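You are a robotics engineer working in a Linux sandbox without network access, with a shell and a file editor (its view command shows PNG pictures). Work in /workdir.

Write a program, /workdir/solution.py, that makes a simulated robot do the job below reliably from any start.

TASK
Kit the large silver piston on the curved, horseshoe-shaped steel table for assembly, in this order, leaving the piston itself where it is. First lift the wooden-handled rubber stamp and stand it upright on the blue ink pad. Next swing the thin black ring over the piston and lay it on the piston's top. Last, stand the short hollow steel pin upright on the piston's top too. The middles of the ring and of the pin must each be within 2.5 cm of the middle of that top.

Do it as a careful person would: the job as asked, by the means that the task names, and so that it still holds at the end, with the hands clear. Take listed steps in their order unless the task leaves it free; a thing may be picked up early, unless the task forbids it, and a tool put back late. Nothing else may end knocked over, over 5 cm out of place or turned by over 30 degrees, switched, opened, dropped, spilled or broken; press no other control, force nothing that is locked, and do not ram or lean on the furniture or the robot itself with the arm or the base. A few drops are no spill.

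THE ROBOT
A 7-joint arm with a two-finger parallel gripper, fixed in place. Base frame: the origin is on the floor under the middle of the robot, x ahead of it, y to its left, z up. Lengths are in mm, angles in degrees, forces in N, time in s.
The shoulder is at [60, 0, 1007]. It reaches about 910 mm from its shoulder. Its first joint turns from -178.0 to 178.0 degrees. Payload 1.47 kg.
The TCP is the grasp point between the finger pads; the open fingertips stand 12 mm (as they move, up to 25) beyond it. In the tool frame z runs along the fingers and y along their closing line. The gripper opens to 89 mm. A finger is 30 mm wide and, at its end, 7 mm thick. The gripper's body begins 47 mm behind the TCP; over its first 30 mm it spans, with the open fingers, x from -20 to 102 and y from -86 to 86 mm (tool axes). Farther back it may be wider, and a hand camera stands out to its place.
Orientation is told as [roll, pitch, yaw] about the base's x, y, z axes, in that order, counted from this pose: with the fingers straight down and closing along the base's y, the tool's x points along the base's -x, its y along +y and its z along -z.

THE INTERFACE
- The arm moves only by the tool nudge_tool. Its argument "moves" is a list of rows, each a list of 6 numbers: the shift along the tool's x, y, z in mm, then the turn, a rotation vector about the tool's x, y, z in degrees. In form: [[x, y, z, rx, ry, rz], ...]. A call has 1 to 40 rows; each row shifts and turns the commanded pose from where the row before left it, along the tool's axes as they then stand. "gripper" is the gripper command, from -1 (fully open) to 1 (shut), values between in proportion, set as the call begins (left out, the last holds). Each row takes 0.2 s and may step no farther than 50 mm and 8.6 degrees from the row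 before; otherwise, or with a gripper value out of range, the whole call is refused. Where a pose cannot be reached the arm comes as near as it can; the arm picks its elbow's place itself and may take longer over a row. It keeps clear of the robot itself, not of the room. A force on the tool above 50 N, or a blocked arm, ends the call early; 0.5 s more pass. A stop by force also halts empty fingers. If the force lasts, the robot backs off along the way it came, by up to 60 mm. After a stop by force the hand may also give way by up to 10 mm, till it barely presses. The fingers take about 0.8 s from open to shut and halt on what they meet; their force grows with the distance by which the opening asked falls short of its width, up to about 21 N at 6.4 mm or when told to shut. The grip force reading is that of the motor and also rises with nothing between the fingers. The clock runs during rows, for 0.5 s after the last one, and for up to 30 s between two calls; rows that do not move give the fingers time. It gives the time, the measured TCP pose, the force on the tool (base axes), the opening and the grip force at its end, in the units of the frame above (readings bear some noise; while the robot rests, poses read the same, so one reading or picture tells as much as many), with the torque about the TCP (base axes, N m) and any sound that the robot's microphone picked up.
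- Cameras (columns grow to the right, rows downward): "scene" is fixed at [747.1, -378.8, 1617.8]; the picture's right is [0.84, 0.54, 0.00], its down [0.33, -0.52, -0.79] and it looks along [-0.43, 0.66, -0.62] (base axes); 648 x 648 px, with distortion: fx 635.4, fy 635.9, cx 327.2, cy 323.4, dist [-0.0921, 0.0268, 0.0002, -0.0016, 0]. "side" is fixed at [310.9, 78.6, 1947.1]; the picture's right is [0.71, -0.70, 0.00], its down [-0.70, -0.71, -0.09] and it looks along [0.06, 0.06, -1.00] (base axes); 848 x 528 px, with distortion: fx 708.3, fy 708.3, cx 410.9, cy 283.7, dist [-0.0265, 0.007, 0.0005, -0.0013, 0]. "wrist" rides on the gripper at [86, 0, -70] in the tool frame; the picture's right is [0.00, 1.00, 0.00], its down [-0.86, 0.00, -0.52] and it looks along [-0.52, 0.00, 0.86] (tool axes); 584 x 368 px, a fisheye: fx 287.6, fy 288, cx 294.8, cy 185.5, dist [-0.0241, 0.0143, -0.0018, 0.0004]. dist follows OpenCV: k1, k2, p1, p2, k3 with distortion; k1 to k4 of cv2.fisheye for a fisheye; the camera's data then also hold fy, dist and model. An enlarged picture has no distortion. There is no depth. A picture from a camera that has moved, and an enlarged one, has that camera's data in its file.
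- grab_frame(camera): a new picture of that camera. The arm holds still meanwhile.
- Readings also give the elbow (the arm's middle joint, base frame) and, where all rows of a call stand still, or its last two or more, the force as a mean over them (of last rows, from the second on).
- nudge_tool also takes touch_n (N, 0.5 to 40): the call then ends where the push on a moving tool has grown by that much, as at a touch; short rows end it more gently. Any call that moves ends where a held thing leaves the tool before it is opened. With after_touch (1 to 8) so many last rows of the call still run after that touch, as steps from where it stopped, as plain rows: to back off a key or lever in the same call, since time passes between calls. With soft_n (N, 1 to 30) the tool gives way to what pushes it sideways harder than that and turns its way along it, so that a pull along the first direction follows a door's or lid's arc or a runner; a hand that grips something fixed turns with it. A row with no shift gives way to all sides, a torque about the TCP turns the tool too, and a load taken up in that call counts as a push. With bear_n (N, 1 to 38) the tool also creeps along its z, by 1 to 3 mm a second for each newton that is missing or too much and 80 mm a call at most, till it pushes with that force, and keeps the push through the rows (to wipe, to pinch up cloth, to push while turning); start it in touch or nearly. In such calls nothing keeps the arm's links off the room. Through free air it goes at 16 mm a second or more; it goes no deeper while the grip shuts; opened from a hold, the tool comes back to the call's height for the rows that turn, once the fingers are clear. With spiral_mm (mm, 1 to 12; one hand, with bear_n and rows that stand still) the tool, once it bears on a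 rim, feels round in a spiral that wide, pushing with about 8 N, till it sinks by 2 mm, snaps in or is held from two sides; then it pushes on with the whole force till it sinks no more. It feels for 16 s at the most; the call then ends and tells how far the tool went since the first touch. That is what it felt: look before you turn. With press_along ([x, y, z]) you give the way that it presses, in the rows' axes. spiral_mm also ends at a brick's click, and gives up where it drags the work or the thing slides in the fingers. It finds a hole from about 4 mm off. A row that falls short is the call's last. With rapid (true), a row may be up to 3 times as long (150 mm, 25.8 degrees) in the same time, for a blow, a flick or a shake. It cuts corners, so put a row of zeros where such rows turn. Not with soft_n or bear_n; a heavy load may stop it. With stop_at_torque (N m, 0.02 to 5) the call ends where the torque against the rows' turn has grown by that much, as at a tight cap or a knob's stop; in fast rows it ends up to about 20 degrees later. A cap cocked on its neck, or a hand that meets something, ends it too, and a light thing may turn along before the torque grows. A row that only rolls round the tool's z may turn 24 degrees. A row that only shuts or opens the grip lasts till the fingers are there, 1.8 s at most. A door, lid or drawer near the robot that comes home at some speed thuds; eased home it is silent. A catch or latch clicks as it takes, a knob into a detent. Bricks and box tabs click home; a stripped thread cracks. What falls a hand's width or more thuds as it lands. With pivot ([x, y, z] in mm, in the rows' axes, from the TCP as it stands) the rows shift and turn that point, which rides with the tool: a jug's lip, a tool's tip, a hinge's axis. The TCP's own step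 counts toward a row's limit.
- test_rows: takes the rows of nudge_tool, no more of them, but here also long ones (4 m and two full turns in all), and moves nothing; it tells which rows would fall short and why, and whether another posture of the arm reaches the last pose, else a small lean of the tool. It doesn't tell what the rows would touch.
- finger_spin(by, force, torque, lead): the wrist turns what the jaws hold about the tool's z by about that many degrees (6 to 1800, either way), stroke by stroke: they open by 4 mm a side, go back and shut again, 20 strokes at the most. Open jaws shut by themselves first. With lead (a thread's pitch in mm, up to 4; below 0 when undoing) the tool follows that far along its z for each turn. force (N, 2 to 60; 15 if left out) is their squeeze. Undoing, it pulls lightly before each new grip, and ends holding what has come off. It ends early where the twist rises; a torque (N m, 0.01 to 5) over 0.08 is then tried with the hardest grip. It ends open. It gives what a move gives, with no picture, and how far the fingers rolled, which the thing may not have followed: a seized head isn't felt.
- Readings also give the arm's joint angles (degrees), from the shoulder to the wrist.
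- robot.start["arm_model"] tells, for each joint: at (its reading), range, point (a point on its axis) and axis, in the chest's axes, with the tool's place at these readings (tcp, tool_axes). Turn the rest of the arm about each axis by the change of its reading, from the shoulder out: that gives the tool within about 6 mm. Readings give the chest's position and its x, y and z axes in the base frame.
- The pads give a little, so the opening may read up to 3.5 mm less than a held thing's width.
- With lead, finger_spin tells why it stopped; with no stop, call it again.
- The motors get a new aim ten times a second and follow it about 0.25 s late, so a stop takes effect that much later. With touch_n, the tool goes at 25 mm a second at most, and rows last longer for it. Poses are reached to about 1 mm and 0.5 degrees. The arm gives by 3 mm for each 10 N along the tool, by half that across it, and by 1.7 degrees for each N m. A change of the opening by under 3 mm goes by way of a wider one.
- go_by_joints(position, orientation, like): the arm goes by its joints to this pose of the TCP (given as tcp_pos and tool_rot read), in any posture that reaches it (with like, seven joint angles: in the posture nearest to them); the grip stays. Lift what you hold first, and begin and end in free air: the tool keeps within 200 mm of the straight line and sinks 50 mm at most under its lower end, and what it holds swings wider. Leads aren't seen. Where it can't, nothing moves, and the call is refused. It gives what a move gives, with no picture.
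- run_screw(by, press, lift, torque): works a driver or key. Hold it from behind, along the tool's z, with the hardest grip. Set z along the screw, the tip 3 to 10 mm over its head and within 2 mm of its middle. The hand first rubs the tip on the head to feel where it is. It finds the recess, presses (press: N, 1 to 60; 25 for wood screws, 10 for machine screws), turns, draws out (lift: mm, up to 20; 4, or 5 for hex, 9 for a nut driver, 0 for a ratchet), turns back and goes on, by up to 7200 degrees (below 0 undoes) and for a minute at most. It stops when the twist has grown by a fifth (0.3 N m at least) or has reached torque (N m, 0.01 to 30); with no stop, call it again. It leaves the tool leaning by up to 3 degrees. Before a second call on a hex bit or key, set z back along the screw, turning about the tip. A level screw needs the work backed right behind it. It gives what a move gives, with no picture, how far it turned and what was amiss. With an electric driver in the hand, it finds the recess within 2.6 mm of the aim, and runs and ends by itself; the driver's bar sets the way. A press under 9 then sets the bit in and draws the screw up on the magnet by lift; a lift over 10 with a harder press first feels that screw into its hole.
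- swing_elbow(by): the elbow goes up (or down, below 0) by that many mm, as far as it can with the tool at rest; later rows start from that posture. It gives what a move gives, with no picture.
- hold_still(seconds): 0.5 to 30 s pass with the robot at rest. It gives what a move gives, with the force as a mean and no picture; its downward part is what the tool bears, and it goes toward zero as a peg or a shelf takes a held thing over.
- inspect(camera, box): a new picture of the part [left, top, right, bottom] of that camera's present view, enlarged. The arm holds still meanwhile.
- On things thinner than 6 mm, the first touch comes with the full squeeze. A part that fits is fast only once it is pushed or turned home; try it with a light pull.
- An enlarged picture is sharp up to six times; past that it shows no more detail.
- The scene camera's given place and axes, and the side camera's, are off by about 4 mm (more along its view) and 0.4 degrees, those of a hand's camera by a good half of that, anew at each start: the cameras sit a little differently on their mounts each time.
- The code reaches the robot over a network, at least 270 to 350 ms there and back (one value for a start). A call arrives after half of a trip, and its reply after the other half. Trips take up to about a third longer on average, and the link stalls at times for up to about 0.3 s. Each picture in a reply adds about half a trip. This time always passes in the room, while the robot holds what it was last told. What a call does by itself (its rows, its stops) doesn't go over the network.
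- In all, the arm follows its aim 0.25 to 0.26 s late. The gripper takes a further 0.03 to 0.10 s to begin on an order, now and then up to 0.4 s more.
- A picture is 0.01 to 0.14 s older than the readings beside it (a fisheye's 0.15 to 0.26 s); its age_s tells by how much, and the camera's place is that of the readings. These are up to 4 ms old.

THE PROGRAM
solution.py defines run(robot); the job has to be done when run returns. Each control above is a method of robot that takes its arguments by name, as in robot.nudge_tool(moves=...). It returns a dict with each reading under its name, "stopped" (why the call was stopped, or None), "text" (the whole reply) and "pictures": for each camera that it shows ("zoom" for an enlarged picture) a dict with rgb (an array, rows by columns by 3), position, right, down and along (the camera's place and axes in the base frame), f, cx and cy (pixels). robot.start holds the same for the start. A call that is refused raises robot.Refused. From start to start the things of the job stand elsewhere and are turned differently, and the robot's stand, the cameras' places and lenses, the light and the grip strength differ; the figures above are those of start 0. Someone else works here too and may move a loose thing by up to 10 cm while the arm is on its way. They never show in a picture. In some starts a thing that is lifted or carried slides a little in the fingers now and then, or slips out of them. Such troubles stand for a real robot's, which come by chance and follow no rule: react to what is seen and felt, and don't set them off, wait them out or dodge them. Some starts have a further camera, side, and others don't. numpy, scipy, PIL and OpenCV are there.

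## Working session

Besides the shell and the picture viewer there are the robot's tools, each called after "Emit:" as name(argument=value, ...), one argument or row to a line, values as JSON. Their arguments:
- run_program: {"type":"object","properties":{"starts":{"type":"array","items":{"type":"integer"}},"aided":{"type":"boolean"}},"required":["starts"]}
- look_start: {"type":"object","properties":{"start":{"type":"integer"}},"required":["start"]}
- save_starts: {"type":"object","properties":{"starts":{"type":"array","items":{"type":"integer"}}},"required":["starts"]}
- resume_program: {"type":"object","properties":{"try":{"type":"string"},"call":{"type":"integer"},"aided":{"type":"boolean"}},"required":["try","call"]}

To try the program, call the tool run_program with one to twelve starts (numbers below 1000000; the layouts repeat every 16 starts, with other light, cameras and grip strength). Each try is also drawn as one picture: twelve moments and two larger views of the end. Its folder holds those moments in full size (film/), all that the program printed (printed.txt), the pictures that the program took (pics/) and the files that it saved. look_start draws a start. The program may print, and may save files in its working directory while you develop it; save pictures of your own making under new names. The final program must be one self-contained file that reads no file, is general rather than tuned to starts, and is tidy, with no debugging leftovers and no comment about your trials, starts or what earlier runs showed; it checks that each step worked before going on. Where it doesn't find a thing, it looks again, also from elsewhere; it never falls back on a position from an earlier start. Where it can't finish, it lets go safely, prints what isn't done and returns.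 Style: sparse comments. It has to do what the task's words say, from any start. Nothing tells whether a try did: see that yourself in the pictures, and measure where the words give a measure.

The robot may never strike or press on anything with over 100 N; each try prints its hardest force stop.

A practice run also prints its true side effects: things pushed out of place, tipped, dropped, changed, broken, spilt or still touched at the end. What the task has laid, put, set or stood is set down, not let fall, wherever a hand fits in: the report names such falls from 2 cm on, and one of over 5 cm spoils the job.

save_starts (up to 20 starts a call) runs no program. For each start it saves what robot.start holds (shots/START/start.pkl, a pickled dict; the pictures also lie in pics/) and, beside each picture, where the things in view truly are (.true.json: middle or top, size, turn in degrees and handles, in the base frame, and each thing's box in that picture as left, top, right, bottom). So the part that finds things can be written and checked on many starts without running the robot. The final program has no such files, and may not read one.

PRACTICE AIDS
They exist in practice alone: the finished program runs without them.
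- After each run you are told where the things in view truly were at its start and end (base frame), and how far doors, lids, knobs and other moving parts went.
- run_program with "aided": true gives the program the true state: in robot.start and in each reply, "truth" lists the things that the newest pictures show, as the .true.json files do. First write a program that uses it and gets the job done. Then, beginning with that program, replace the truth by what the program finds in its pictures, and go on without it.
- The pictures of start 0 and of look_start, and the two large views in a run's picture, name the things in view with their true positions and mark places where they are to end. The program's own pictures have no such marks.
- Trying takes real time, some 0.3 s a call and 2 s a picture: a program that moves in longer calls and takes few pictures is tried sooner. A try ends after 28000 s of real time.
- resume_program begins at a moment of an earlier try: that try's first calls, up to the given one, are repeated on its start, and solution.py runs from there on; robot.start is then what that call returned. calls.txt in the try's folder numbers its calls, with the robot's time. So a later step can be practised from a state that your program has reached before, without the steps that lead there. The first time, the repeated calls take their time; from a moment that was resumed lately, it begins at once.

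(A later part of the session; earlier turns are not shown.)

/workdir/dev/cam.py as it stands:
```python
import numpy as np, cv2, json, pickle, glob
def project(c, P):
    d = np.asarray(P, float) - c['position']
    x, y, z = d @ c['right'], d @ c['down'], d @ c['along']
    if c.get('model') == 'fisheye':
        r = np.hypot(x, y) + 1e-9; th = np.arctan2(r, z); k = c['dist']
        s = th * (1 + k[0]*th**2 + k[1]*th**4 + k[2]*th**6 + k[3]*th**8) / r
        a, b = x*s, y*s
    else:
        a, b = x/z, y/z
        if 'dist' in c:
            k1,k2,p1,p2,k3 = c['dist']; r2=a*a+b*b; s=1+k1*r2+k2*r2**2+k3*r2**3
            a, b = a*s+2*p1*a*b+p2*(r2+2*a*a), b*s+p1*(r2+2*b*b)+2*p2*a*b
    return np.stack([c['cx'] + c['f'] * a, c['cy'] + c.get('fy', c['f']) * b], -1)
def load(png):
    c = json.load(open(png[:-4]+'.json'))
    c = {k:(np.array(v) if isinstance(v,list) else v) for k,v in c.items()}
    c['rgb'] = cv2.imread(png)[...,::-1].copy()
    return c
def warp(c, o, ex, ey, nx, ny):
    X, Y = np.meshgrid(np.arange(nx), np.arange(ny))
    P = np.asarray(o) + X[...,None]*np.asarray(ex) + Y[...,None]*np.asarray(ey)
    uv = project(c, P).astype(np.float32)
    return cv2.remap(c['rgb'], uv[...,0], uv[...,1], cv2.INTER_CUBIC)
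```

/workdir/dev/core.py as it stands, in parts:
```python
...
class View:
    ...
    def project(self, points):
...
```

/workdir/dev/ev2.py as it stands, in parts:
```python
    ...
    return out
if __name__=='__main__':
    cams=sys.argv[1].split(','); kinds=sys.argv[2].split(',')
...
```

View /tmp/m.png

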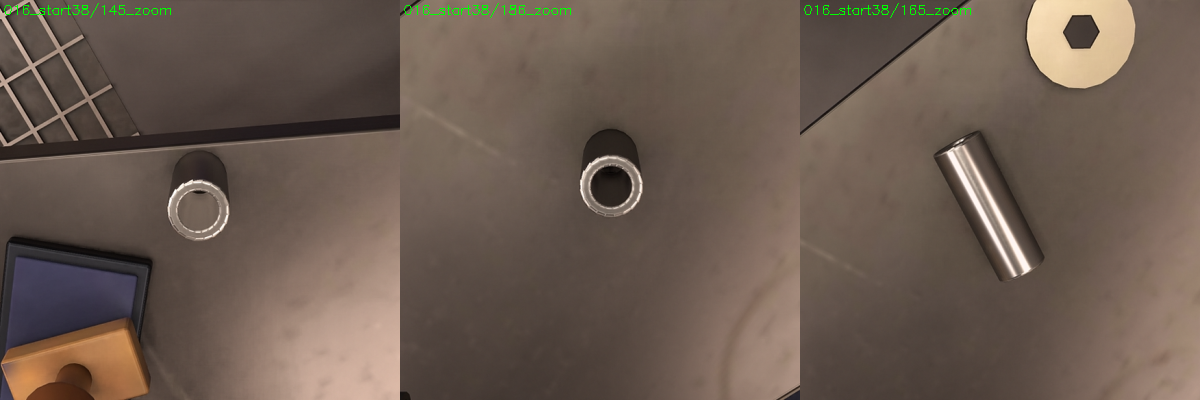

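```bash
cd /workdir && cat > dev/t7.py <<'EOF'
import sys, glob, json, numpy as np, cv2
sys.path.insert(0, 'dev')
from core import *
def load(f):
    cam = json.load(open(f[:-4] + '.json')); cam['rgb'] = cv2.imread(f)[..., ::-1]
    return View(cam)
def crop(f, p, half=22, n=190):
    v = load(f); uv = v.project(np.array(p, float)); r = half * v.cam['f'] / np.linalg.norm(v.eye - p)
    M = np.array([[n / 2 / r, 0, n / 2 - uv[0] * n / 2 / r], [0, n / 2 / r, n / 2 - uv[1] * n / 2 / r]])
    im = cv2.warpAffine(cv2.imread(f), M, (n, n), flags=cv2.INTER_CUBIC)
    cv2.putText(im, f[14:-9].replace('/pics', ''), (2, 12), 0, 0.4, (0, 255, 0))
    return im
if __name__ == '__main__':
    L = [('38/008', (240, 339, 1005)), ('38/145', (240, 339, 1005)), ('38/186', (379, 193, 1005)), ('38/203', (616, 102, 1128)), ('38/211', (616, 102, 1128)), ('36/007', (357, 242, 1005)),
         ('36/167', (491, 88, 1005)), ('36/186', (664, 106, 1128)), ('41/007', (473, 56, 1005)), ('41/281', (471, 88, 1005)), ('41/298', (664, 106, 1128)), ('36/128', (357, 242, 1005))]
    ims = [crop(f'runs/016_start{a[:2]}/pics/{a[3:]}_zoom.png', p) for a, p in L]
    cv2.imwrite('/tmp/m.png', np.vstack([np.hstack(ims[:6]), np.hstack(ims[6:])]))
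EOF
python dev/t7.py
```

```text
(no output)
```

View /tmp/m.png

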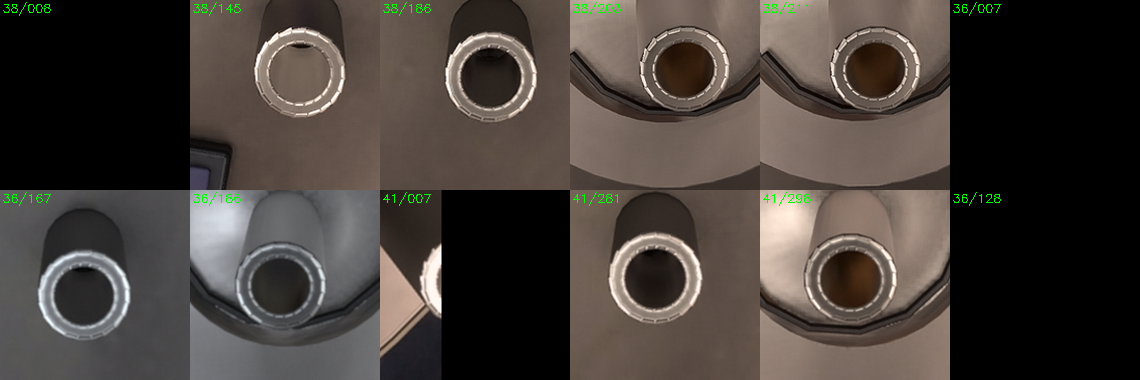

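```bash
cd /workdir && n=$(grep -n "left the tool" runs/016_start37/out.txt | head -1 | sed 's/.*#\([0-9]*\).*/\1/'); python dev/log.py 016_start37 $n $((n+28)) ring | head -48; echo ======; n=$(grep -B3 "EMULATED ring" runs/016_start39/out.txt | grep "#" | tail -1 | sed 's/.*#\([0-9]*\).*/\1/'); python dev/log.py 016_start39 $n 120 ring brief | head -24; grep black_all runs/016_start39/out.txt | cut -c1-100
```

```text
#65 n13 [552,133,1070] [0,6,149] F1 w71.3/0 j[18,3,-1,98,-5,76,48] | row 11: the held thing left the tool; the commanded pose is
TRUE piston ring [547,121,948] yaw -97 tilt 1 rel [-5,-12,-122]
!! put_on(piston) Setback('stopped in row 11: the held thing left the tool; the commanded pose is now the measured one')
#66 n4 g-1 [552,133,1066] [0,5,149] F0 w88.9/0 j[18,3,-1,98,-5,75,48]
> find(ring)
#67 n8 [551,132,1227] [-0,6,149] F0 w88.9/0 j[18,13,-1,58,-4,105,46]
#68 fly [571,60,1227] [0,11,-173] F-0 w88.9/0 j[9,5,-2,71,0,93,0]
#70 fly [533,204,1228] [-0,11,-156] F0 w88.9/0 j[18,5,6,71,0,93,0]
search [<ring up 658,100 z1066 yaw0 s0.86>,<ring up 542,117 z943 yaw0 s0.81>,<ring up 586,255 z943 yaw0 s0.09>]
#72 fly [658,99,1227] [0,17,-170] F-0 w88.9/0 j[9,22,0,50,0,90,0]
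refine <ring up 662,104 z1066 yaw0 s0.73>
black_all_round(view,<ring up 662,104 z1066 yaw0 s0.73>) = False
confirm <ring up 658,100 z1066 yaw0 s0.86>) = None
#75 fly [542,117,1228] [-0,11,-166] F-0 w88.9/0 j[12,1,2,76,0,92,0]
refine <ring up 545,120 z943 yaw0 s0.87>
confirm <ring up 542,117 z943 yaw0 s0.81>) = <ring up 545,120 z943 yaw0 s0.87>
> pick(<ring up 545,120 z943 yaw0 s0.87>)
choose H[549,117,959,153,-22]w75sw0
#78 fly [542,117,1228] [0,-21,-25] F0 w88.9/0 j[16,-4,5,84,-15,85,-134]
#79 n8 [548,115,1056] [-0,-22,-26] F0 w88.9/0 j[15,-8,4,116,-18,57,-126]
refine <ring up 550,120 z943 yaw0 s0.66>
choose H[554,117,959,153,-22]w75sw0
#81 n1 [555,119,1055] [-0,-22,-26] F-0 w88.9/0 j[15,-6,4,115,-18,57,-126]
#82 n17 T4 [555,118,973] [0,-21,-26] F0 w88.9/0 j[14,-3,4,125,-22,44,-122]
#83 n15 T2 [554,117,962] [0,-21,-26] F-0 w88.9/0 j[14,-2,4,126,-22,42,-121] | row 9: the force on the tool changed by as much as was aske
#84 n4 g-0 [555,117,966] [0,-22,-26] F6 w75.0/7 j[14,-2,4,125,-22,43,-121]
#85 n4 [554,117,976] [0,-21,-26] F-0 w72.1/0 j[14,-3,4,125,-22,45,-122]
TRUE piston ring [549,121,947] yaw -98 tilt 1 rel [-5,3,-29]
!! pick(<ring up 545,120 z943 yaw0 s0.87>) Setback('the grip is lost')
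#86 n4 g-1 [554,117,976] [0,-21,-26] F0 w88.8/0 j[14,-3,4,125,-22,45,-122]
> find(ring)
#87 n11 [552,117,1226] [0,-21,-26] F0 w88.8/0 j[16,-2,5,82,-16,84,-134]
#88 fly [565,73,1227] [0,12,-171] F0 w88.8/0 j[9,4,-1,73,0,92,0]
#90 fly [545,160,1227] [0,12,-161] F0 w88.8/0 j[15,4,4,72,0,92,0]
search [<ring up 658,100 z1066 yaw0 s0.93>,<ring up 542,117 z943 yaw0 s0.77>,<ring up 676,41 z943 yaw0 s0.23> ..4]
#92 fly [658,101,1229] [0,18,-170] F-0 w88.8/0 j[10,21,0,51,0,90,0]
======
EMULATED ring row 10/14 tilt -0
!! put_on(piston) Setback('emulated slip')
> find(ring)
search [<ring up 614,102 z1068 yaw0 s0.79>,<ring up 550,141 z945 yaw0 s0.19>,<ring up 740,-6 z945 yaw0 s0.06>]
black_all_round(view,<ring up 616,105 z1068 yaw0 s0.59>) = False
confirm <ring up 614,102 z1068 yaw0 s0.79>) = None
confirm <ring up 550,141 z945 yaw0 s0.19>) = None
confirm <ring up 740,-6 z945 yaw0 s0.06>) = None
search [<ring up 582,117 z1068 yaw0 s1.34>,<ring up 445,-330 z945 yaw0 s0.57>,<ring up 565,-334 z945 yaw0 s0.52> ..16]
black_all_round(view,<ring up 583,120 z1068 yaw0 s0.79>) = False
confirm <ring up 582,117 z1068 yaw0 s1.34>) = None
TRUE parts scale [250,-380,909] yaw 0 tilt 0 rel [-196,-49,-321]
TRUE sanding block [380,-565,915] yaw 85 tilt 0 rel [-66,-234,-315]
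confirm <ring up 445,-330 z945 yaw0 s0.57>) = None
TRUE piston casting [790,-530,964] yaw 10 tilt 0 rel [223,-195,-267]
confirm <ring up 565,-334 z945 yaw0 s0.52>) = None
confirm <ring up 88,352 z958 yaw0 s0.35>) = None
confirm <ring up 493,203 z945 yaw0 s0.25>) = None
confirm <ring up 549,-236 z945 yaw0 s0.25>) = None
!! find(ring) Stuck('the ring was not found')

  black_all_round(view, <ring up 616.5,105.5 z1068.9 yaw0 s0.59>) = False 0.0s
  black_all_round(view, <ring up 583.9,120.9 z1068.9 yaw0 s0.79>) = False 0.0s
```

```bash
cd /workdir && for s in 34 36 41; do n=$(grep -B3 "EMULATED pin" runs/016_start$s/out.txt | grep "#" | tail -1 | sed 's/.*#\([0-9]*\).*/\1/'); echo "== $s $n"; python dev/log.py 016_start$s $((n-1)) $((n+32)) pin brief | head -16; done
```

```text
== 34 126
TRUE piston ring [669,100,1071] yaw 140 tilt 175 rel [3,-4,-90]
TRUE piston pin [621,102,1100] yaw -174 tilt 0 rel [-44,-2,-61]
EMULATED pin row 29/33 tilt -5
!! put_on(piston) Setback('emulated slip')
> find(pin)
search [<pin side 593,-97 z944 yaw0 s0.50>,<pin side 589,-19 z944 yaw165 s0.40>,<pin up 559,66 z944 yaw0 s0.40> ..25]
confirm <pin side 593,-97 z944 yaw0 s0.50>) = None
confirm <pin side 589,-19 z944 yaw165 s0.40>) = None
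confirm <pin up 559,66 z944 yaw0 s0.40>) = None
search [<pin up 622,97 z1067 yaw0 s0.76>,<pin side 300,-49 z944 yaw90 s0.71>,<pin side 572,-11 z944 yaw165 s0.61> ..105]
confirm <pin up 622,97 z1067 yaw0 s0.76>) = <pin up 620,100 z1067 yaw0 s0.70>
> pick(<pin up 620,100 z1067 yaw0 s0.70>)
choose H[620,100,1117,10,12]w22sw0
== 36 92
TRUE piston pin [484,71,956] yaw -39 tilt 90 rel [-30,14,-66]
EMULATED pin row 12/24 tilt 30
!! put_on(piston) Setback('emulated slip')
> find(pin)
search [<pin side 450,-103 z941 yaw0 s0.56>,<pin side 452,-103 z941 yaw0 s0.51>,<pin side 332,54 z941 yaw90 s0.49> ..25]
TRUE parts scale [300,-380,909] yaw 0 tilt 0 rel [-149,-275,-317]
confirm <pin side 450,-103 z941 yaw0 s0.56>) = None
confirm <pin side 452,-103 z941 yaw0 s0.51>) = None
confirm <pin side 332,54 z941 yaw90 s0.49>) = None
search [<pin side 486,73 z941 yaw45 s0.86>,<pin side 478,73 z941 yaw45 s0.82>,<pin side 118,465 z941 yaw150 s0.64> ..111]
confirm <pin side 486,73 z941 yaw45 s0.86>) = <pin side 483,69 z941 yaw51 s0.83>
> pick(<pin side 483,69 z941 yaw51 s0.83>)
choose H[473,56,967,51,55]w22sw-90
== 41 149
#148 n2 g-1 [683,107,1158] [-0,15,-139] F1 w88.8/0 j[5,27,2,53,8,87,-33] | heard: thud
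TRUE piston pin [604,50,975] yaw 47 tilt 133 rel [-79,-57,-183]
TRUE piston pin [619,40,956] yaw 57 tilt 90 rel [-64,-67,-202]
EMULATED pin row 11/14 tilt 4
!! put_on(piston) Setback('emulated slip')
> find(pin)
search [<pin side 621,-95 z945 yaw0 s0.49>,<pin side 621,-95 z945 yaw0 s0.48>,<pin side 677,-27 z945 yaw165 s0.47> ..25]
confirm <pin side 621,-95 z945 yaw0 s0.49>) = None
confirm <pin side 621,-95 z945 yaw0 s0.48>) = None
confirm <pin side 677,-27 z945 yaw165 s0.47>) = None
search [<pin side 616,42 z945 yaw150 s0.97>,<pin side 8,330 z945 yaw0 s0.73>,<pin side 336,-69 z945 yaw0 s0.70> ..107]
confirm <pin side 616,42 z945 yaw150 s0.97>) = <pin side 619,40 z945 yaw150 s0.60>
> pick(<pin side 619,40 z945 yaw150 s0.60>)
choose H[619,40,965,60,55]w60sw0
```

```bash
cd /workdir && python dev/log.py 016_start37 95 112 ring | grep -v "search\|refine\|confirm\|black" | head -30; cat dev/data.py; ls runs/016_start36/pics | sed -n 1,8p | tr '\n' ' '
```

```text
#95 fly [543,117,1228] [0,12,-166] F0 w88.8/0 j[12,1,2,76,0,91,0]
> pick(<ring up 547,120 z943 yaw0 s0.87>)
choose H[551,117,959,153,-22]w75sw0
#98 fly [543,118,1227] [0,-22,-26] F0 w88.8/0 j[16,-4,5,84,-16,84,-133]
#99 n8 [550,118,1055] [-0,-22,-25] F0 w88.8/0 j[15,-7,4,116,-18,57,-127]
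choose H[556,117,959,153,-22]w75sw0
#101 n1 [557,117,1054] [0,-21,-26] F-0 w88.8/0 j[15,-6,4,115,-18,57,-127]
#102 n16 T4 [556,118,976] [-0,-22,-26] F0 w88.8/0 j[14,-3,4,124,-22,45,-122]
#103 n16 T2 [556,117,962] [-0,-22,-26] F1 w88.8/0 j[14,-2,4,126,-23,43,-120] | row 10: the force on the tool changed by as much as was ask
#104 n4 g-0 [556,117,966] [0,-22,-26] F7 w74.6/6 j[14,-2,4,125,-22,43,-121]
#105 n4 [556,117,977] [0,-22,-26] F0 w74.6/6 j[14,-3,4,124,-22,45,-122]
TRUE piston ring [549,121,957] yaw -98 tilt 0 rel [-7,3,-20]
> put_on(piston)
choose H[666,100,1089,119,-22]w75sw0
#106 n13 [665,101,1112] [0,-21,-59] F0 w74.6/6 j[16,24,2,65,-22,86,-101]
TRUE piston ring [661,108,1093] yaw -132 tilt 0 rel [-4,6,-19]
#108 n1 [669,96,1111] [-0,-21,-60] F0 w74.6/6 j[16,26,2,62,-22,87,-102]
TRUE piston ring [666,103,1091] yaw -132 tilt 0 rel [-3,6,-20]
#109 n17 T2 [669,98,1091] [-0,-22,-60] F-0 w74.6/5 j[16,25,2,68,-22,84,-100] | row 13: the force on the tool changed by as much as was ask
TRUE piston ring [665,105,1072] yaw -132 tilt 0 rel [-4,7,-19]
#110 n4 g-1 [669,97,1092] [0,-22,-60] F-0 w88.7/0 j[16,25,2,67,-22,84,-100]
#111 n5 [668,97,1135] [0,-22,-60] F-0 w88.7/0 j[16,28,2,56,-22,92,-103]
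> find(ring)
#112 n17 [669,96,1145] [0,-17,-71] F0 w88.7/0 j[17,46,0,22,-19,111,-99] | out of reach,approached as far as the arm can: row 3 (row 3: the arm
!! find(ring) Setback('the arm fell short')
> find(ring)
import json, glob, os, numpy as np
from cam import load
def entries(run):
    if not os.path.exists(run+'/log.json'): return []
    log=json.load(open(run+'/log.json'))
    pics=[(f[:-5]+'.png',json.load(open(f))) for f in sorted(glob.glob(run+'/pics/*.json'))]
    out=[]; used=set()
    for e in log:
        for f,c in pics:
            if f not in used and f.endswith(e['cam']+'.png') and np.allclose(c['position'],e['position'],atol=0.06) and abs(c['f']-e['f'])<0.06 and abs(c['cx']-e['cx'])<.06:
                used.add(f); e['file']=f; e['run']=run; out.append(e); break
    return out
def allentries(pat='runs/*'):
    return [e for r in sorted(glob.glob(pat)) for e in entries(r)]
000_scene.json 000_scene.png 000_side.json 000_side.png 000_wrist.json 000_wrist.png 003_wrist.json 003_wrist.png 
```

```bash
cd /workdir; cat dev/build.sh; wc -l dev/core.py; sed -n 1,420p dev/core.py
```

```text
#!/bin/bash
# build.sh [config line]
cd /workdir
if [ -n "$1" ]; then (cat dev/core.py dev/footer.py; echo "$1"; cat dev/emulate.py) > solution.py; else cat dev/core.py dev/footer.py > solution.py; fi
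python -c "import ast;ast.parse(open('solution.py').read())" && python -m pyflakes dev/core.py 2>/dev/null; true
827 dev/core.py
"""Kits the large piston: the stamp onto the ink pad, then the ring and the pin onto the piston's top."""
from dataclasses import dataclass, replace
from itertools import product

import cv2
import numpy as np
from scipy.spatial.transform import Rotation

STEPS = (('stamp', 'pad'), ('ring', 'piston'), ('pin', 'piston'))


class Setback(Exception):
    """An attempt failed, and another may work."""


class Stuck(Exception):
    """The job cannot go on."""


# ---------------------------------------------------------------- things

def turn(axes, degrees):
    return Rotation.from_euler(axes, degrees, degrees=True).as_matrix()


def wrap(degrees, period=360):
    return (degrees + period / 2) % period - period / 2


def apart(a, b):
    return np.linalg.norm(a[:2] - b[:2])


def lathe(*profile):
    a = np.linspace(0, 2 * np.pi, 40, endpoint=False)
    return np.vstack([np.c_[r * np.cos(a), r * np.sin(a), np.full(len(a), z)] for r, z in profile])


def block(length, width, *heights):
    steps = np.linspace(-0.5, 0.5, 7)
    return np.array(list(product(length * steps, width * steps, heights)))


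# Convex parts from the foot up, each with or without the thing's tint.
PARTS = {
    'piston': [(lathe((61.3, 125)), 0), (lathe((37.8, 125)), 0)],
    'pad': [(block(89, 59, 1, 12), 0), (block(79, 49, 13), 1)],
    'ring': [(lathe((36.5, 2)), 1), (lathe((33, 2)), 0)],
    'pin': [(lathe((10.3, 0), (10.3, 30), (10.3, 60)), 0), (lathe((10.3, 60)), 1), (lathe((6.6, 60)), 0)],
    'bolt': [(lathe((20, 0), (20, 16)), 0), (lathe((20, 16)), 0), (lathe((6, 16)), 0)],
    'stamp': [(block(53, 29, 4, 20), 1), (block(52, 28, 20), 1), (lathe((7, 20), (7.5, 44)), 1),
              (lathe((9, 44), (14.3, 52), (14.3, 56), (12.5, 66), (9, 70)), 1)],
}
TINT = {'pad': 'blue', 'ring': 'dark', 'pin': 'light', 'stamp': 'wood'}
# Ways to rest: the turn from upright, the place of a mark on the thing's axis, its height, the period of the yaw.
RESTS = {
    'piston': {'up': (np.eye(3), 125, 125, 0)},
    'pad': {'up': (np.eye(3), 13, 13, 180)},
    'ring': {'up': (np.eye(3), 2, 2, 0)},
    'bolt': {'up': (np.eye(3), 16, 16, 0)},
    'pin': {'up': (np.eye(3), 60, 60, 0), 'side': (turn('y', 90), 30, 11, 180)},
    'stamp': {'up': (np.eye(3), 56, 56, 180), 'side': (turn('zy', [90, 91]), 56, 14.5, 360),
              'end': (turn('y', 104), 56, 14.5, 360)},
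}
# The least match at which a close look counts as having seen the thing.
SURE = {'piston': 0.4, 'pad': 0.45, 'ring': 0.5, 'bolt': 0.5, 'pin': 0.52, 'stamp': 0.58}
# The height and half size of the surfaces that can carry a thing.
TOPS = {'pad': (13, np.array([45, 30])), 'piston': (123, 62)}
# The width and length, and the place on the axis to grasp when upright and when lying.
GRIPS = {'stamp': (28, 70, 54, 56), 'ring': (75, 4, 2, 2), 'pin': (22, 60, 50, 38)}


@dataclass
class Thing:
    kind: str
    xy: np.ndarray
    floor: float
    yaw: float = 0.0
    rest: str = 'up'
    score: float = 0.0

    @property
    def mark(self):
        return np.array([*self.xy, self.floor + RESTS[self.kind][self.rest][2]])

    @property
    def axes(self):
        return turn('z', self.yaw) @ RESTS[self.kind][self.rest][0]

    @property
    def yaws(self):
        return np.arange(0, RESTS[self.kind][self.rest][3] or 1, 15)

    @property
    def top(self):
        return self.floor + TOPS[self.kind][0]

    @property
    def sure(self):
        return self.score >= SURE[self.kind]

    def at(self, points):
        return (np.asarray(points) - [0, 0, RESTS[self.kind][self.rest][1]]) @ self.axes.T + self.mark

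    def parts(self):
        return [(self.at(points), tint) for points, tint in PARTS[self.kind] if self.rest == 'up' or np.ptp(points[:, 2])]

    def outline(self):
        return np.vstack([points for points, _ in self.parts()])

    def cloud(self):
        """Points that fill the room which the thing takes up."""
        foot = np.array([*self.xy, self.floor])
        points = np.vstack([foot + (self.outline() - foot) * [a, a, b] for a in (1, 0.4) for b in (1, 0.8, 0.6, 0.4, 0.2)])
        return points[np.unique(np.round(points / 5), axis=0, return_index=True)[1]]

    def covers(self, xy):
        offset, half = ((xy - self.xy) @ self.axes[:2, :2]), TOPS[self.kind][1]
        return np.all(np.abs(offset) < half) if self.kind == 'pad' else np.linalg.norm(offset) < half


# ---------------------------------------------------------------- vision

class View:
    def __init__(self, picture, hidden=()):
        self.cam = picture
        self.eye = np.asarray(picture['position'], float)
        self.axes = np.array([picture['right'], picture['down'], picture['along']], float)
        self.blurred = {0: np.log(np.asarray(picture['rgb'], np.float32) + 10)}
        self.grey = self.blurred[0].mean(2)
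        warmth = self.blurred[0][..., 0] - self.blurred[0][..., 2]
        self.cast = float(np.median(warmth[self.grey >= min(np.log(30), np.median(self.grey))]))
        self.valid = np.ones(self.grey.shape, np.uint8)
        for points in hidden:
            cv2.fillConvexPoly(self.valid, cv2.convexHull(np.clip(self.project(points), -5000, 5000).astype(np.int32)), 0)

    def project(self, points):
        cam = self.cam
        x, y, z = np.moveaxis((np.asarray(points) - self.eye) @ self.axes.T, -1, 0)
        k = cam.get('dist', np.zeros(5))
        r = np.hypot(x, y) + 1e-9
        if cam.get('model') == 'fisheye':
            angle = np.arctan2(r, z)
            scale = angle * np.polyval([*k[::-1], 1], angle * angle) / r
            a, b = x * scale, y * scale
        else:
            depth = np.maximum(z, r / 2)
            x, y = x / depth, y / depth
            r2 = x * x + y * y
            scale = np.polyval([k[4], k[1], k[0], 1], r2)
            a = x * scale + 2 * k[2] * x * y + k[3] * (r2 + 2 * x * x)
            b = y * scale + 2 * k[3] * x * y + k[2] * (r2 + 2 * y * y)
        return np.stack([cam['cx'] + cam['f'] * a, cam['cy'] + cam.get('fy', cam['f']) * b], -1).astype(np.float32)

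    def steep(self, point, degrees):
        return self.eye[2] - point[2] > np.cos(np.radians(degrees)) * np.linalg.norm(self.eye - point)

    def shows(self, thing):
        uv = self.project(thing.outline()[None])
        return self.steep(thing.mark, 52) and cv2.remap(self.valid, uv, None, cv2.INTER_NEAREST).mean() > 0.85

    def plan(self, centre, n, step, tint):
        """Edge directions, tint, edge strength and visibility on a level square, n steps round centre."""
        grid = np.arange(-n, n + 1) * step
        x, y = np.meshgrid(grid + centre[0], grid + centre[1])
        uv = self.project(np.dstack([x, y, np.full_like(x, centre[2])]))
        seen = cv2.erode(cv2.remap(self.valid, uv, None, cv2.INTER_NEAREST), np.ones((5, 5), np.uint8)) > 0
        if not seen.any():
            return None
        pixels = int(step * self.cam['f'] / np.linalg.norm(self.eye - centre) + 0.3)
        pixels *= pixels > 1
        if pixels not in self.blurred:
            self.blurred[pixels] = cv2.GaussianBlur(self.blurred[0], (0, 0), 0.4 * pixels)
        image = cv2.remap(self.blurred[pixels], uv, None, cv2.INTER_CUBIC, borderMode=cv2.BORDER_REPLICATE)
        if tint in ('dark', 'light'):
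            kernel = np.ones((2 * int(4.5 / step) + 1,) * 2, np.uint8)
            colour = cv2.morphologyEx(image.mean(2), cv2.MORPH_BLACKHAT if tint == 'dark' else cv2.MORPH_TOPHAT, kernel) - 0.05
        else:
            colour = (image[..., 0] - image[..., 2] - self.cast) * (1 if tint == 'wood' else -1) - 0.15
        edges = edge_field(image, seen)
        plan = np.dstack([edges, np.clip(colour / 0.25, 0, 1), np.linalg.norm(edges, axis=2), seen])
        return (plan * seen[..., None]).astype(np.float32)


def edge_field(image, seen=None):
    """Gradient direction at twice its angle, so of either sign; of length 1 on clear edges."""
    image = cv2.GaussianBlur(image, (0, 0), 0.8)
    gx = np.atleast_3d(cv2.Sobel(image, cv2.CV_32F, 1, 0, scale=1 / 8))
    gy = np.atleast_3d(cv2.Sobel(image, cv2.CV_32F, 0, 1, scale=1 / 8))
    xx, yy, xy = (gx * gx).mean(2), (gy * gy).mean(2), (gx * gy).mean(2)
    noise = 0.25 ** 2 if seen is None else max(0.012 ** 2, 6 * np.percentile((xx + yy)[seen], 25))
    return np.dstack([xx - yy, 2 * xy]) / (xx + yy + noise)[..., None]


def sketch(thing, eye, step, alone):
    """The template of a thing as seen from eye, on the level plane through its mark; if alone, with a calm surround."""
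    mark, shapes = thing.mark, []
    for points, tint in thing.parts():
        points = eye + (points - eye) * (eye[2] - mark[2]) / np.maximum(eye[2] - points[:, 2:], 5)
        shapes.append(((points[:, :2] - mark[:2]) / step, tint))
    near, far = int(2 + 3 / step), int(3 + 10 / step)
    n = int(max(np.abs(points).max() for points, _ in shapes)) + far + 2
    image, colour = np.zeros((2, 6 * n + 3, 6 * n + 3), np.float32)
    for level, (points, tint) in enumerate(shapes):
        outline = cv2.convexHull(np.round(((points + n) * 3 + 1) * 16).astype(np.int32))
        cv2.fillConvexPoly(image, outline, level + 1, shift=4)
        cv2.fillConvexPoly(colour, outline, tint, shift=4)
    image, colour = (cv2.resize(a, (2 * n + 1,) * 2, interpolation=cv2.INTER_AREA) for a in (image, colour))
    edges = edge_field(image)
    edges /= np.linalg.norm(edges, axis=2).sum()
    away = cv2.distanceTransform(((colour if thing.kind == 'ring' else image) == 0).astype(np.uint8), cv2.DIST_L2, 3)
    halo = (away > near) & (away <= far)
    halo = alone * halo / halo.sum()
    share = 1
    if colour.any():
        colour, share = 0.4 * (colour / colour.sum() - halo), 0.6
    return np.dstack([share * edges, colour, -0.6 * share * halo, np.linalg.norm(edges, axis=2)]).astype(np.float32)


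def fit(views, thing, reach, step, twists):
    """The best match of the thing in the views, within reach of where it is thought to be."""
    turned = [replace(thing, yaw=thing.yaw + twist) for twist in (twists if len(thing.yaws) > 1 else [0])]
    m = int(reach / step)
    total = np.zeros((len(turned), 2 * m + 1, 2 * m + 1), np.float32)
    for view in views:
        if not view.steep(thing.mark, 70):
            continue
        templates = [sketch(t, view.eye, step, reach > 15) for t in turned]
        n = max(len(template) for template in templates) // 2
        plan = view.plan(thing.mark, m + n, step, TINT.get(thing.kind))
        for k, template in enumerate(templates if plan is not None else []):
            part = slice(n - len(template) // 2, len(plan) - n + len(template) // 2)
            match, sight = (cv2.matchTemplate(plan[part, part, c].copy(), template[..., c].copy(), cv2.TM_CCORR)
                            for c in (slice(4), 4))
            scores = np.maximum(match, 0) / np.maximum(sight, 0.6)
            total[k] += (cv2.dilate(scores, np.ones((5, 5), np.uint8)) if len(views) > 1 else scores) ** 2
    k, row, col = np.unravel_index(total.argmax(), total.shape)
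    return replace(turned[k], xy=thing.xy + (np.array([col, row]) - m) * step, score=float(np.sqrt(total[k, row, col])))


def refine(view, thing):
    rough = fit([view], thing, 15, 1.2, range(-12, 13, 6))
    return fit([view], rough, 4, 0.6, (-3, 0, 3))


def best(things):
    return max(things, key=lambda thing: thing.score)


def black_all_round(view, ring):
    """Tells the ring from the chamfer of the piston's recess, which is as wide but only dark in parts."""
    points = ring.at(lathe(*[(r, 2) for r in range(28, 44)])).reshape(16, -1, 3)
    grey = cv2.remap(view.grey, view.project(points), None, cv2.INTER_LINEAR)
    return np.percentile(np.minimum(grey[0], grey[-1]) - grey[3:-3].min(0), 28) > 0.58


# ---------------------------------------------------------------- arm

DOWN = np.diag([-1.0, 1.0, -1.0])
OPEN = 88.9


def tip(width):
    """How far the fingertips stand beyond the grasp point."""
    return np.sqrt(55 ** 2 - (35.5 - (OPEN - min(width, OPEN)) / 2) ** 2) - 30


def hand(width):
    """Boxes (low and high corner) round the fingers, then round the body and the camera, in tool axes."""
    a, t = width / 2, tip(width)
    finger = np.array([[[-15, a, t - 14], [15, a + 8, t]], [[-15, a, t - 40], [15, a + 18, t - 14]],
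                       [[-18, a - 8, -80], [18, a + 43, t - 40]]])
    body = [[[-22, -50, -150], [110, 50, -47]], [[-65, -50, -280], [50, 50, -82]]]
    return np.concatenate([finger, np.sort(finger * [1, -1, 1], axis=1), body])


def opening(width):
    return min(OPEN, width + 30)


def corners(box):
    return np.array(list(product(*np.transpose(box))))


def frame(pose):
    """The tool's axes in a pose: x, y, z, the heading of the camera's side and the fingers' lean toward it."""
    return turn('yz', [pose[4], pose[3] + 180]) @ DOWN


def on_floor(xy, floor, heading, lean, width):
    """The pose with the open fingertips on the floor and the lowest part of the pads beside xy."""
    pose = np.array([0, 0, 0, heading, lean], float)
    axes, side, reach = frame(pose), -np.sign(lean), tip(opening(width))
    pose[:3] = *xy - axes[:2] @ [8 * side, 0, reach - 6], floor - axes[2] @ [15 * side, 0, reach]
    return pose


def raised(pose, by):
    return pose + [0, 0, by, 0, 0]


def line(start, goal, step):
    n = max(1, np.linalg.norm((goal - start)[:3]) / step, np.linalg.norm((goal - start)[3:]) / np.clip(step / 3, 3, 8))
    return list(np.linspace(start, goal, int(np.ceil(n)) + 1)[1:])


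def clearance(pose, boxes, points):
    local = ((points - pose[:3]) @ frame(pose))[:, None]
    outside = np.maximum(np.maximum(boxes[:, 0] - local, local - boxes[:, 1]), 0)
    return np.sqrt((outside ** 2).sum(2).min(initial=1e6))


class Arm:
    def __init__(self, robot):
        self.robot = robot
        self.model = {key: np.array(value, float) for key, value in robot.start['arm_model'].items()}
        self.chest = np.array(robot.start['chest axes']).T, np.array(robot.start['chest position'])
        self.shoulder = self.chest[0] @ self.model['point'][1] + self.chest[1]
        self.note(robot.start)

    def note(self, reply):
        self.axes = turn('xyz', reply['tool_rot']) @ DOWN
        self.width, self.joints = reply['grip_width'], np.array(reply['joint angles'])
        outward = self.bearing(reply['tcp_pos'])
        heading, lean = np.degrees([np.arctan2(self.axes[1, 0], self.axes[0, 0]), np.arcsin(self.axes[2, 0])])
        self.pose = np.array([*reply['tcp_pos'], outward + wrap(heading - outward), lean])
        return reply

    def bearing(self, xy):
        return np.degrees(np.arctan2(xy[1] - self.shoulder[1], xy[0] - self.shoulder[0]))

    def chain(self, joints):
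        """The joints' points and axes, and the tool's place and axes, at these joint angles."""
        model, (rotation, shift) = self.model, self.chest
        turns = Rotation.from_rotvec(model['axis'] * np.radians(joints - model['at'])[:, None]).as_matrix()
        points, axes = [], []
        for point, axis, turned in zip(model['point'], model['axis'], turns):
            points.append(rotation @ point + shift)
            axes.append(rotation @ axis)
            rotation, shift = rotation @ turned, shift + rotation @ (point - turned @ point)
        return np.array(points), np.array(axes), rotation @ model['tcp'] + shift, rotation @ model['tool_axes'].T

    def posture(self, pose):
        """Joint angles for the pose with the elbow on top, or None if it cannot be reached with some to spare."""
        outward, goal = self.bearing(pose), frame(pose)
        joints = np.array([outward, -20, 0, 100, 0, 100, outward - pose[3]])
        for _ in range(30):
            points, axes, place, tool = self.chain(joints)
            error = np.r_[pose[:3] - place, 200 * Rotation.from_matrix(goal @ tool.T).as_rotvec()]
            if np.linalg.norm(error) < 0.5:
                low, high = self.model['range'].T
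                spare = np.minimum(joints - low, high - joints) - [8, 8, 0, 8, 8, 8, 22]
                return joints if spare.min() > 0 and joints[3] > 46 and abs(joints[5]) > 15 else None
            jacobian = np.c_[np.cross(axes, place - points), 200 * axes].T * [1, 1, 0, 1, 1, 1, 1]
            change = np.degrees(jacobian.T @ np.linalg.solve(jacobian @ jacobian.T + 100 * np.eye(6), error))
            joints = joints + change / max(1, np.abs(change).max() / 25)
        return None

    def follow(self, poses, **options):
        """Goes through the poses; tells whether a touch ended that."""
        for first in range(0, len(poses), 40):
            rows, place, axes = [], self.pose[:3], self.axes
            for pose in poses[first:first + 40]:
                rotation = Rotation.from_matrix(axes.T @ frame(pose)).as_rotvec(degrees=True)
                rows.append(np.r_[axes.T @ (pose[:3] - place), rotation].tolist())
                place, axes = pose[:3], frame(pose)
            reply = self.note(self.robot.nudge_tool(moves=rows, **options))
            if reply['stopped'] and 'as much as was asked' in reply['stopped']:
                return True
            if reply['stopped'] or np.linalg.norm(self.pose[:3] - place) > 12:
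                raise Setback(reply['stopped'] or 'the arm fell short')
        return False

    def move(self, goal, step, **options):
        return self.follow(line(self.pose, goal, step), **options)

    def fly(self, goal):
        """Goes by the joints, so that the elbow ends on top; does nothing if that is out of reach or hardly a move."""
        joints = self.posture(goal)
        if joints is None or (np.linalg.norm((goal - self.pose)[:3]) < 25 and np.abs(joints - self.joints).max() < 15):
            return
        orientation = Rotation.from_matrix(frame(goal) @ DOWN).as_euler('xyz', degrees=True)
        try:
            reply = self.note(self.robot.go_by_joints(position=goal[:3].tolist(), orientation=orientation.tolist(),
                                                      like=joints.tolist()))
        except self.robot.Refused:
            return self.move(goal, 35)
        if reply['stopped']:
            raise Setback(reply['stopped'])

    def grip(self, width):
        if abs(width - self.width) > 1:
            self.note(self.robot.nudge_tool(moves=[[0] * 6] * 4, gripper=float(1 - 2 * width / OPEN)))


# ---------------------------------------------------------------- job

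NEAR, CRUISE = 112, 285


@dataclass
class Hold:
    """A pose of the hand on a thing, and the turn about the closing line that would stand the thing up."""
    thing: Thing
    pose: np.ndarray
    width: float
    swing: float = 0.0
    cost: float = 0.0

    def held(self, points):
        """Points of the resting thing in tool axes."""
        return (points - self.pose[:3]) @ frame(self.pose)


class Job:
    def __init__(self, robot):
        self.robot = robot
        self.arm = Arm(robot)
        self.things, self.places = {}, []
        self.table = self.load = None
```

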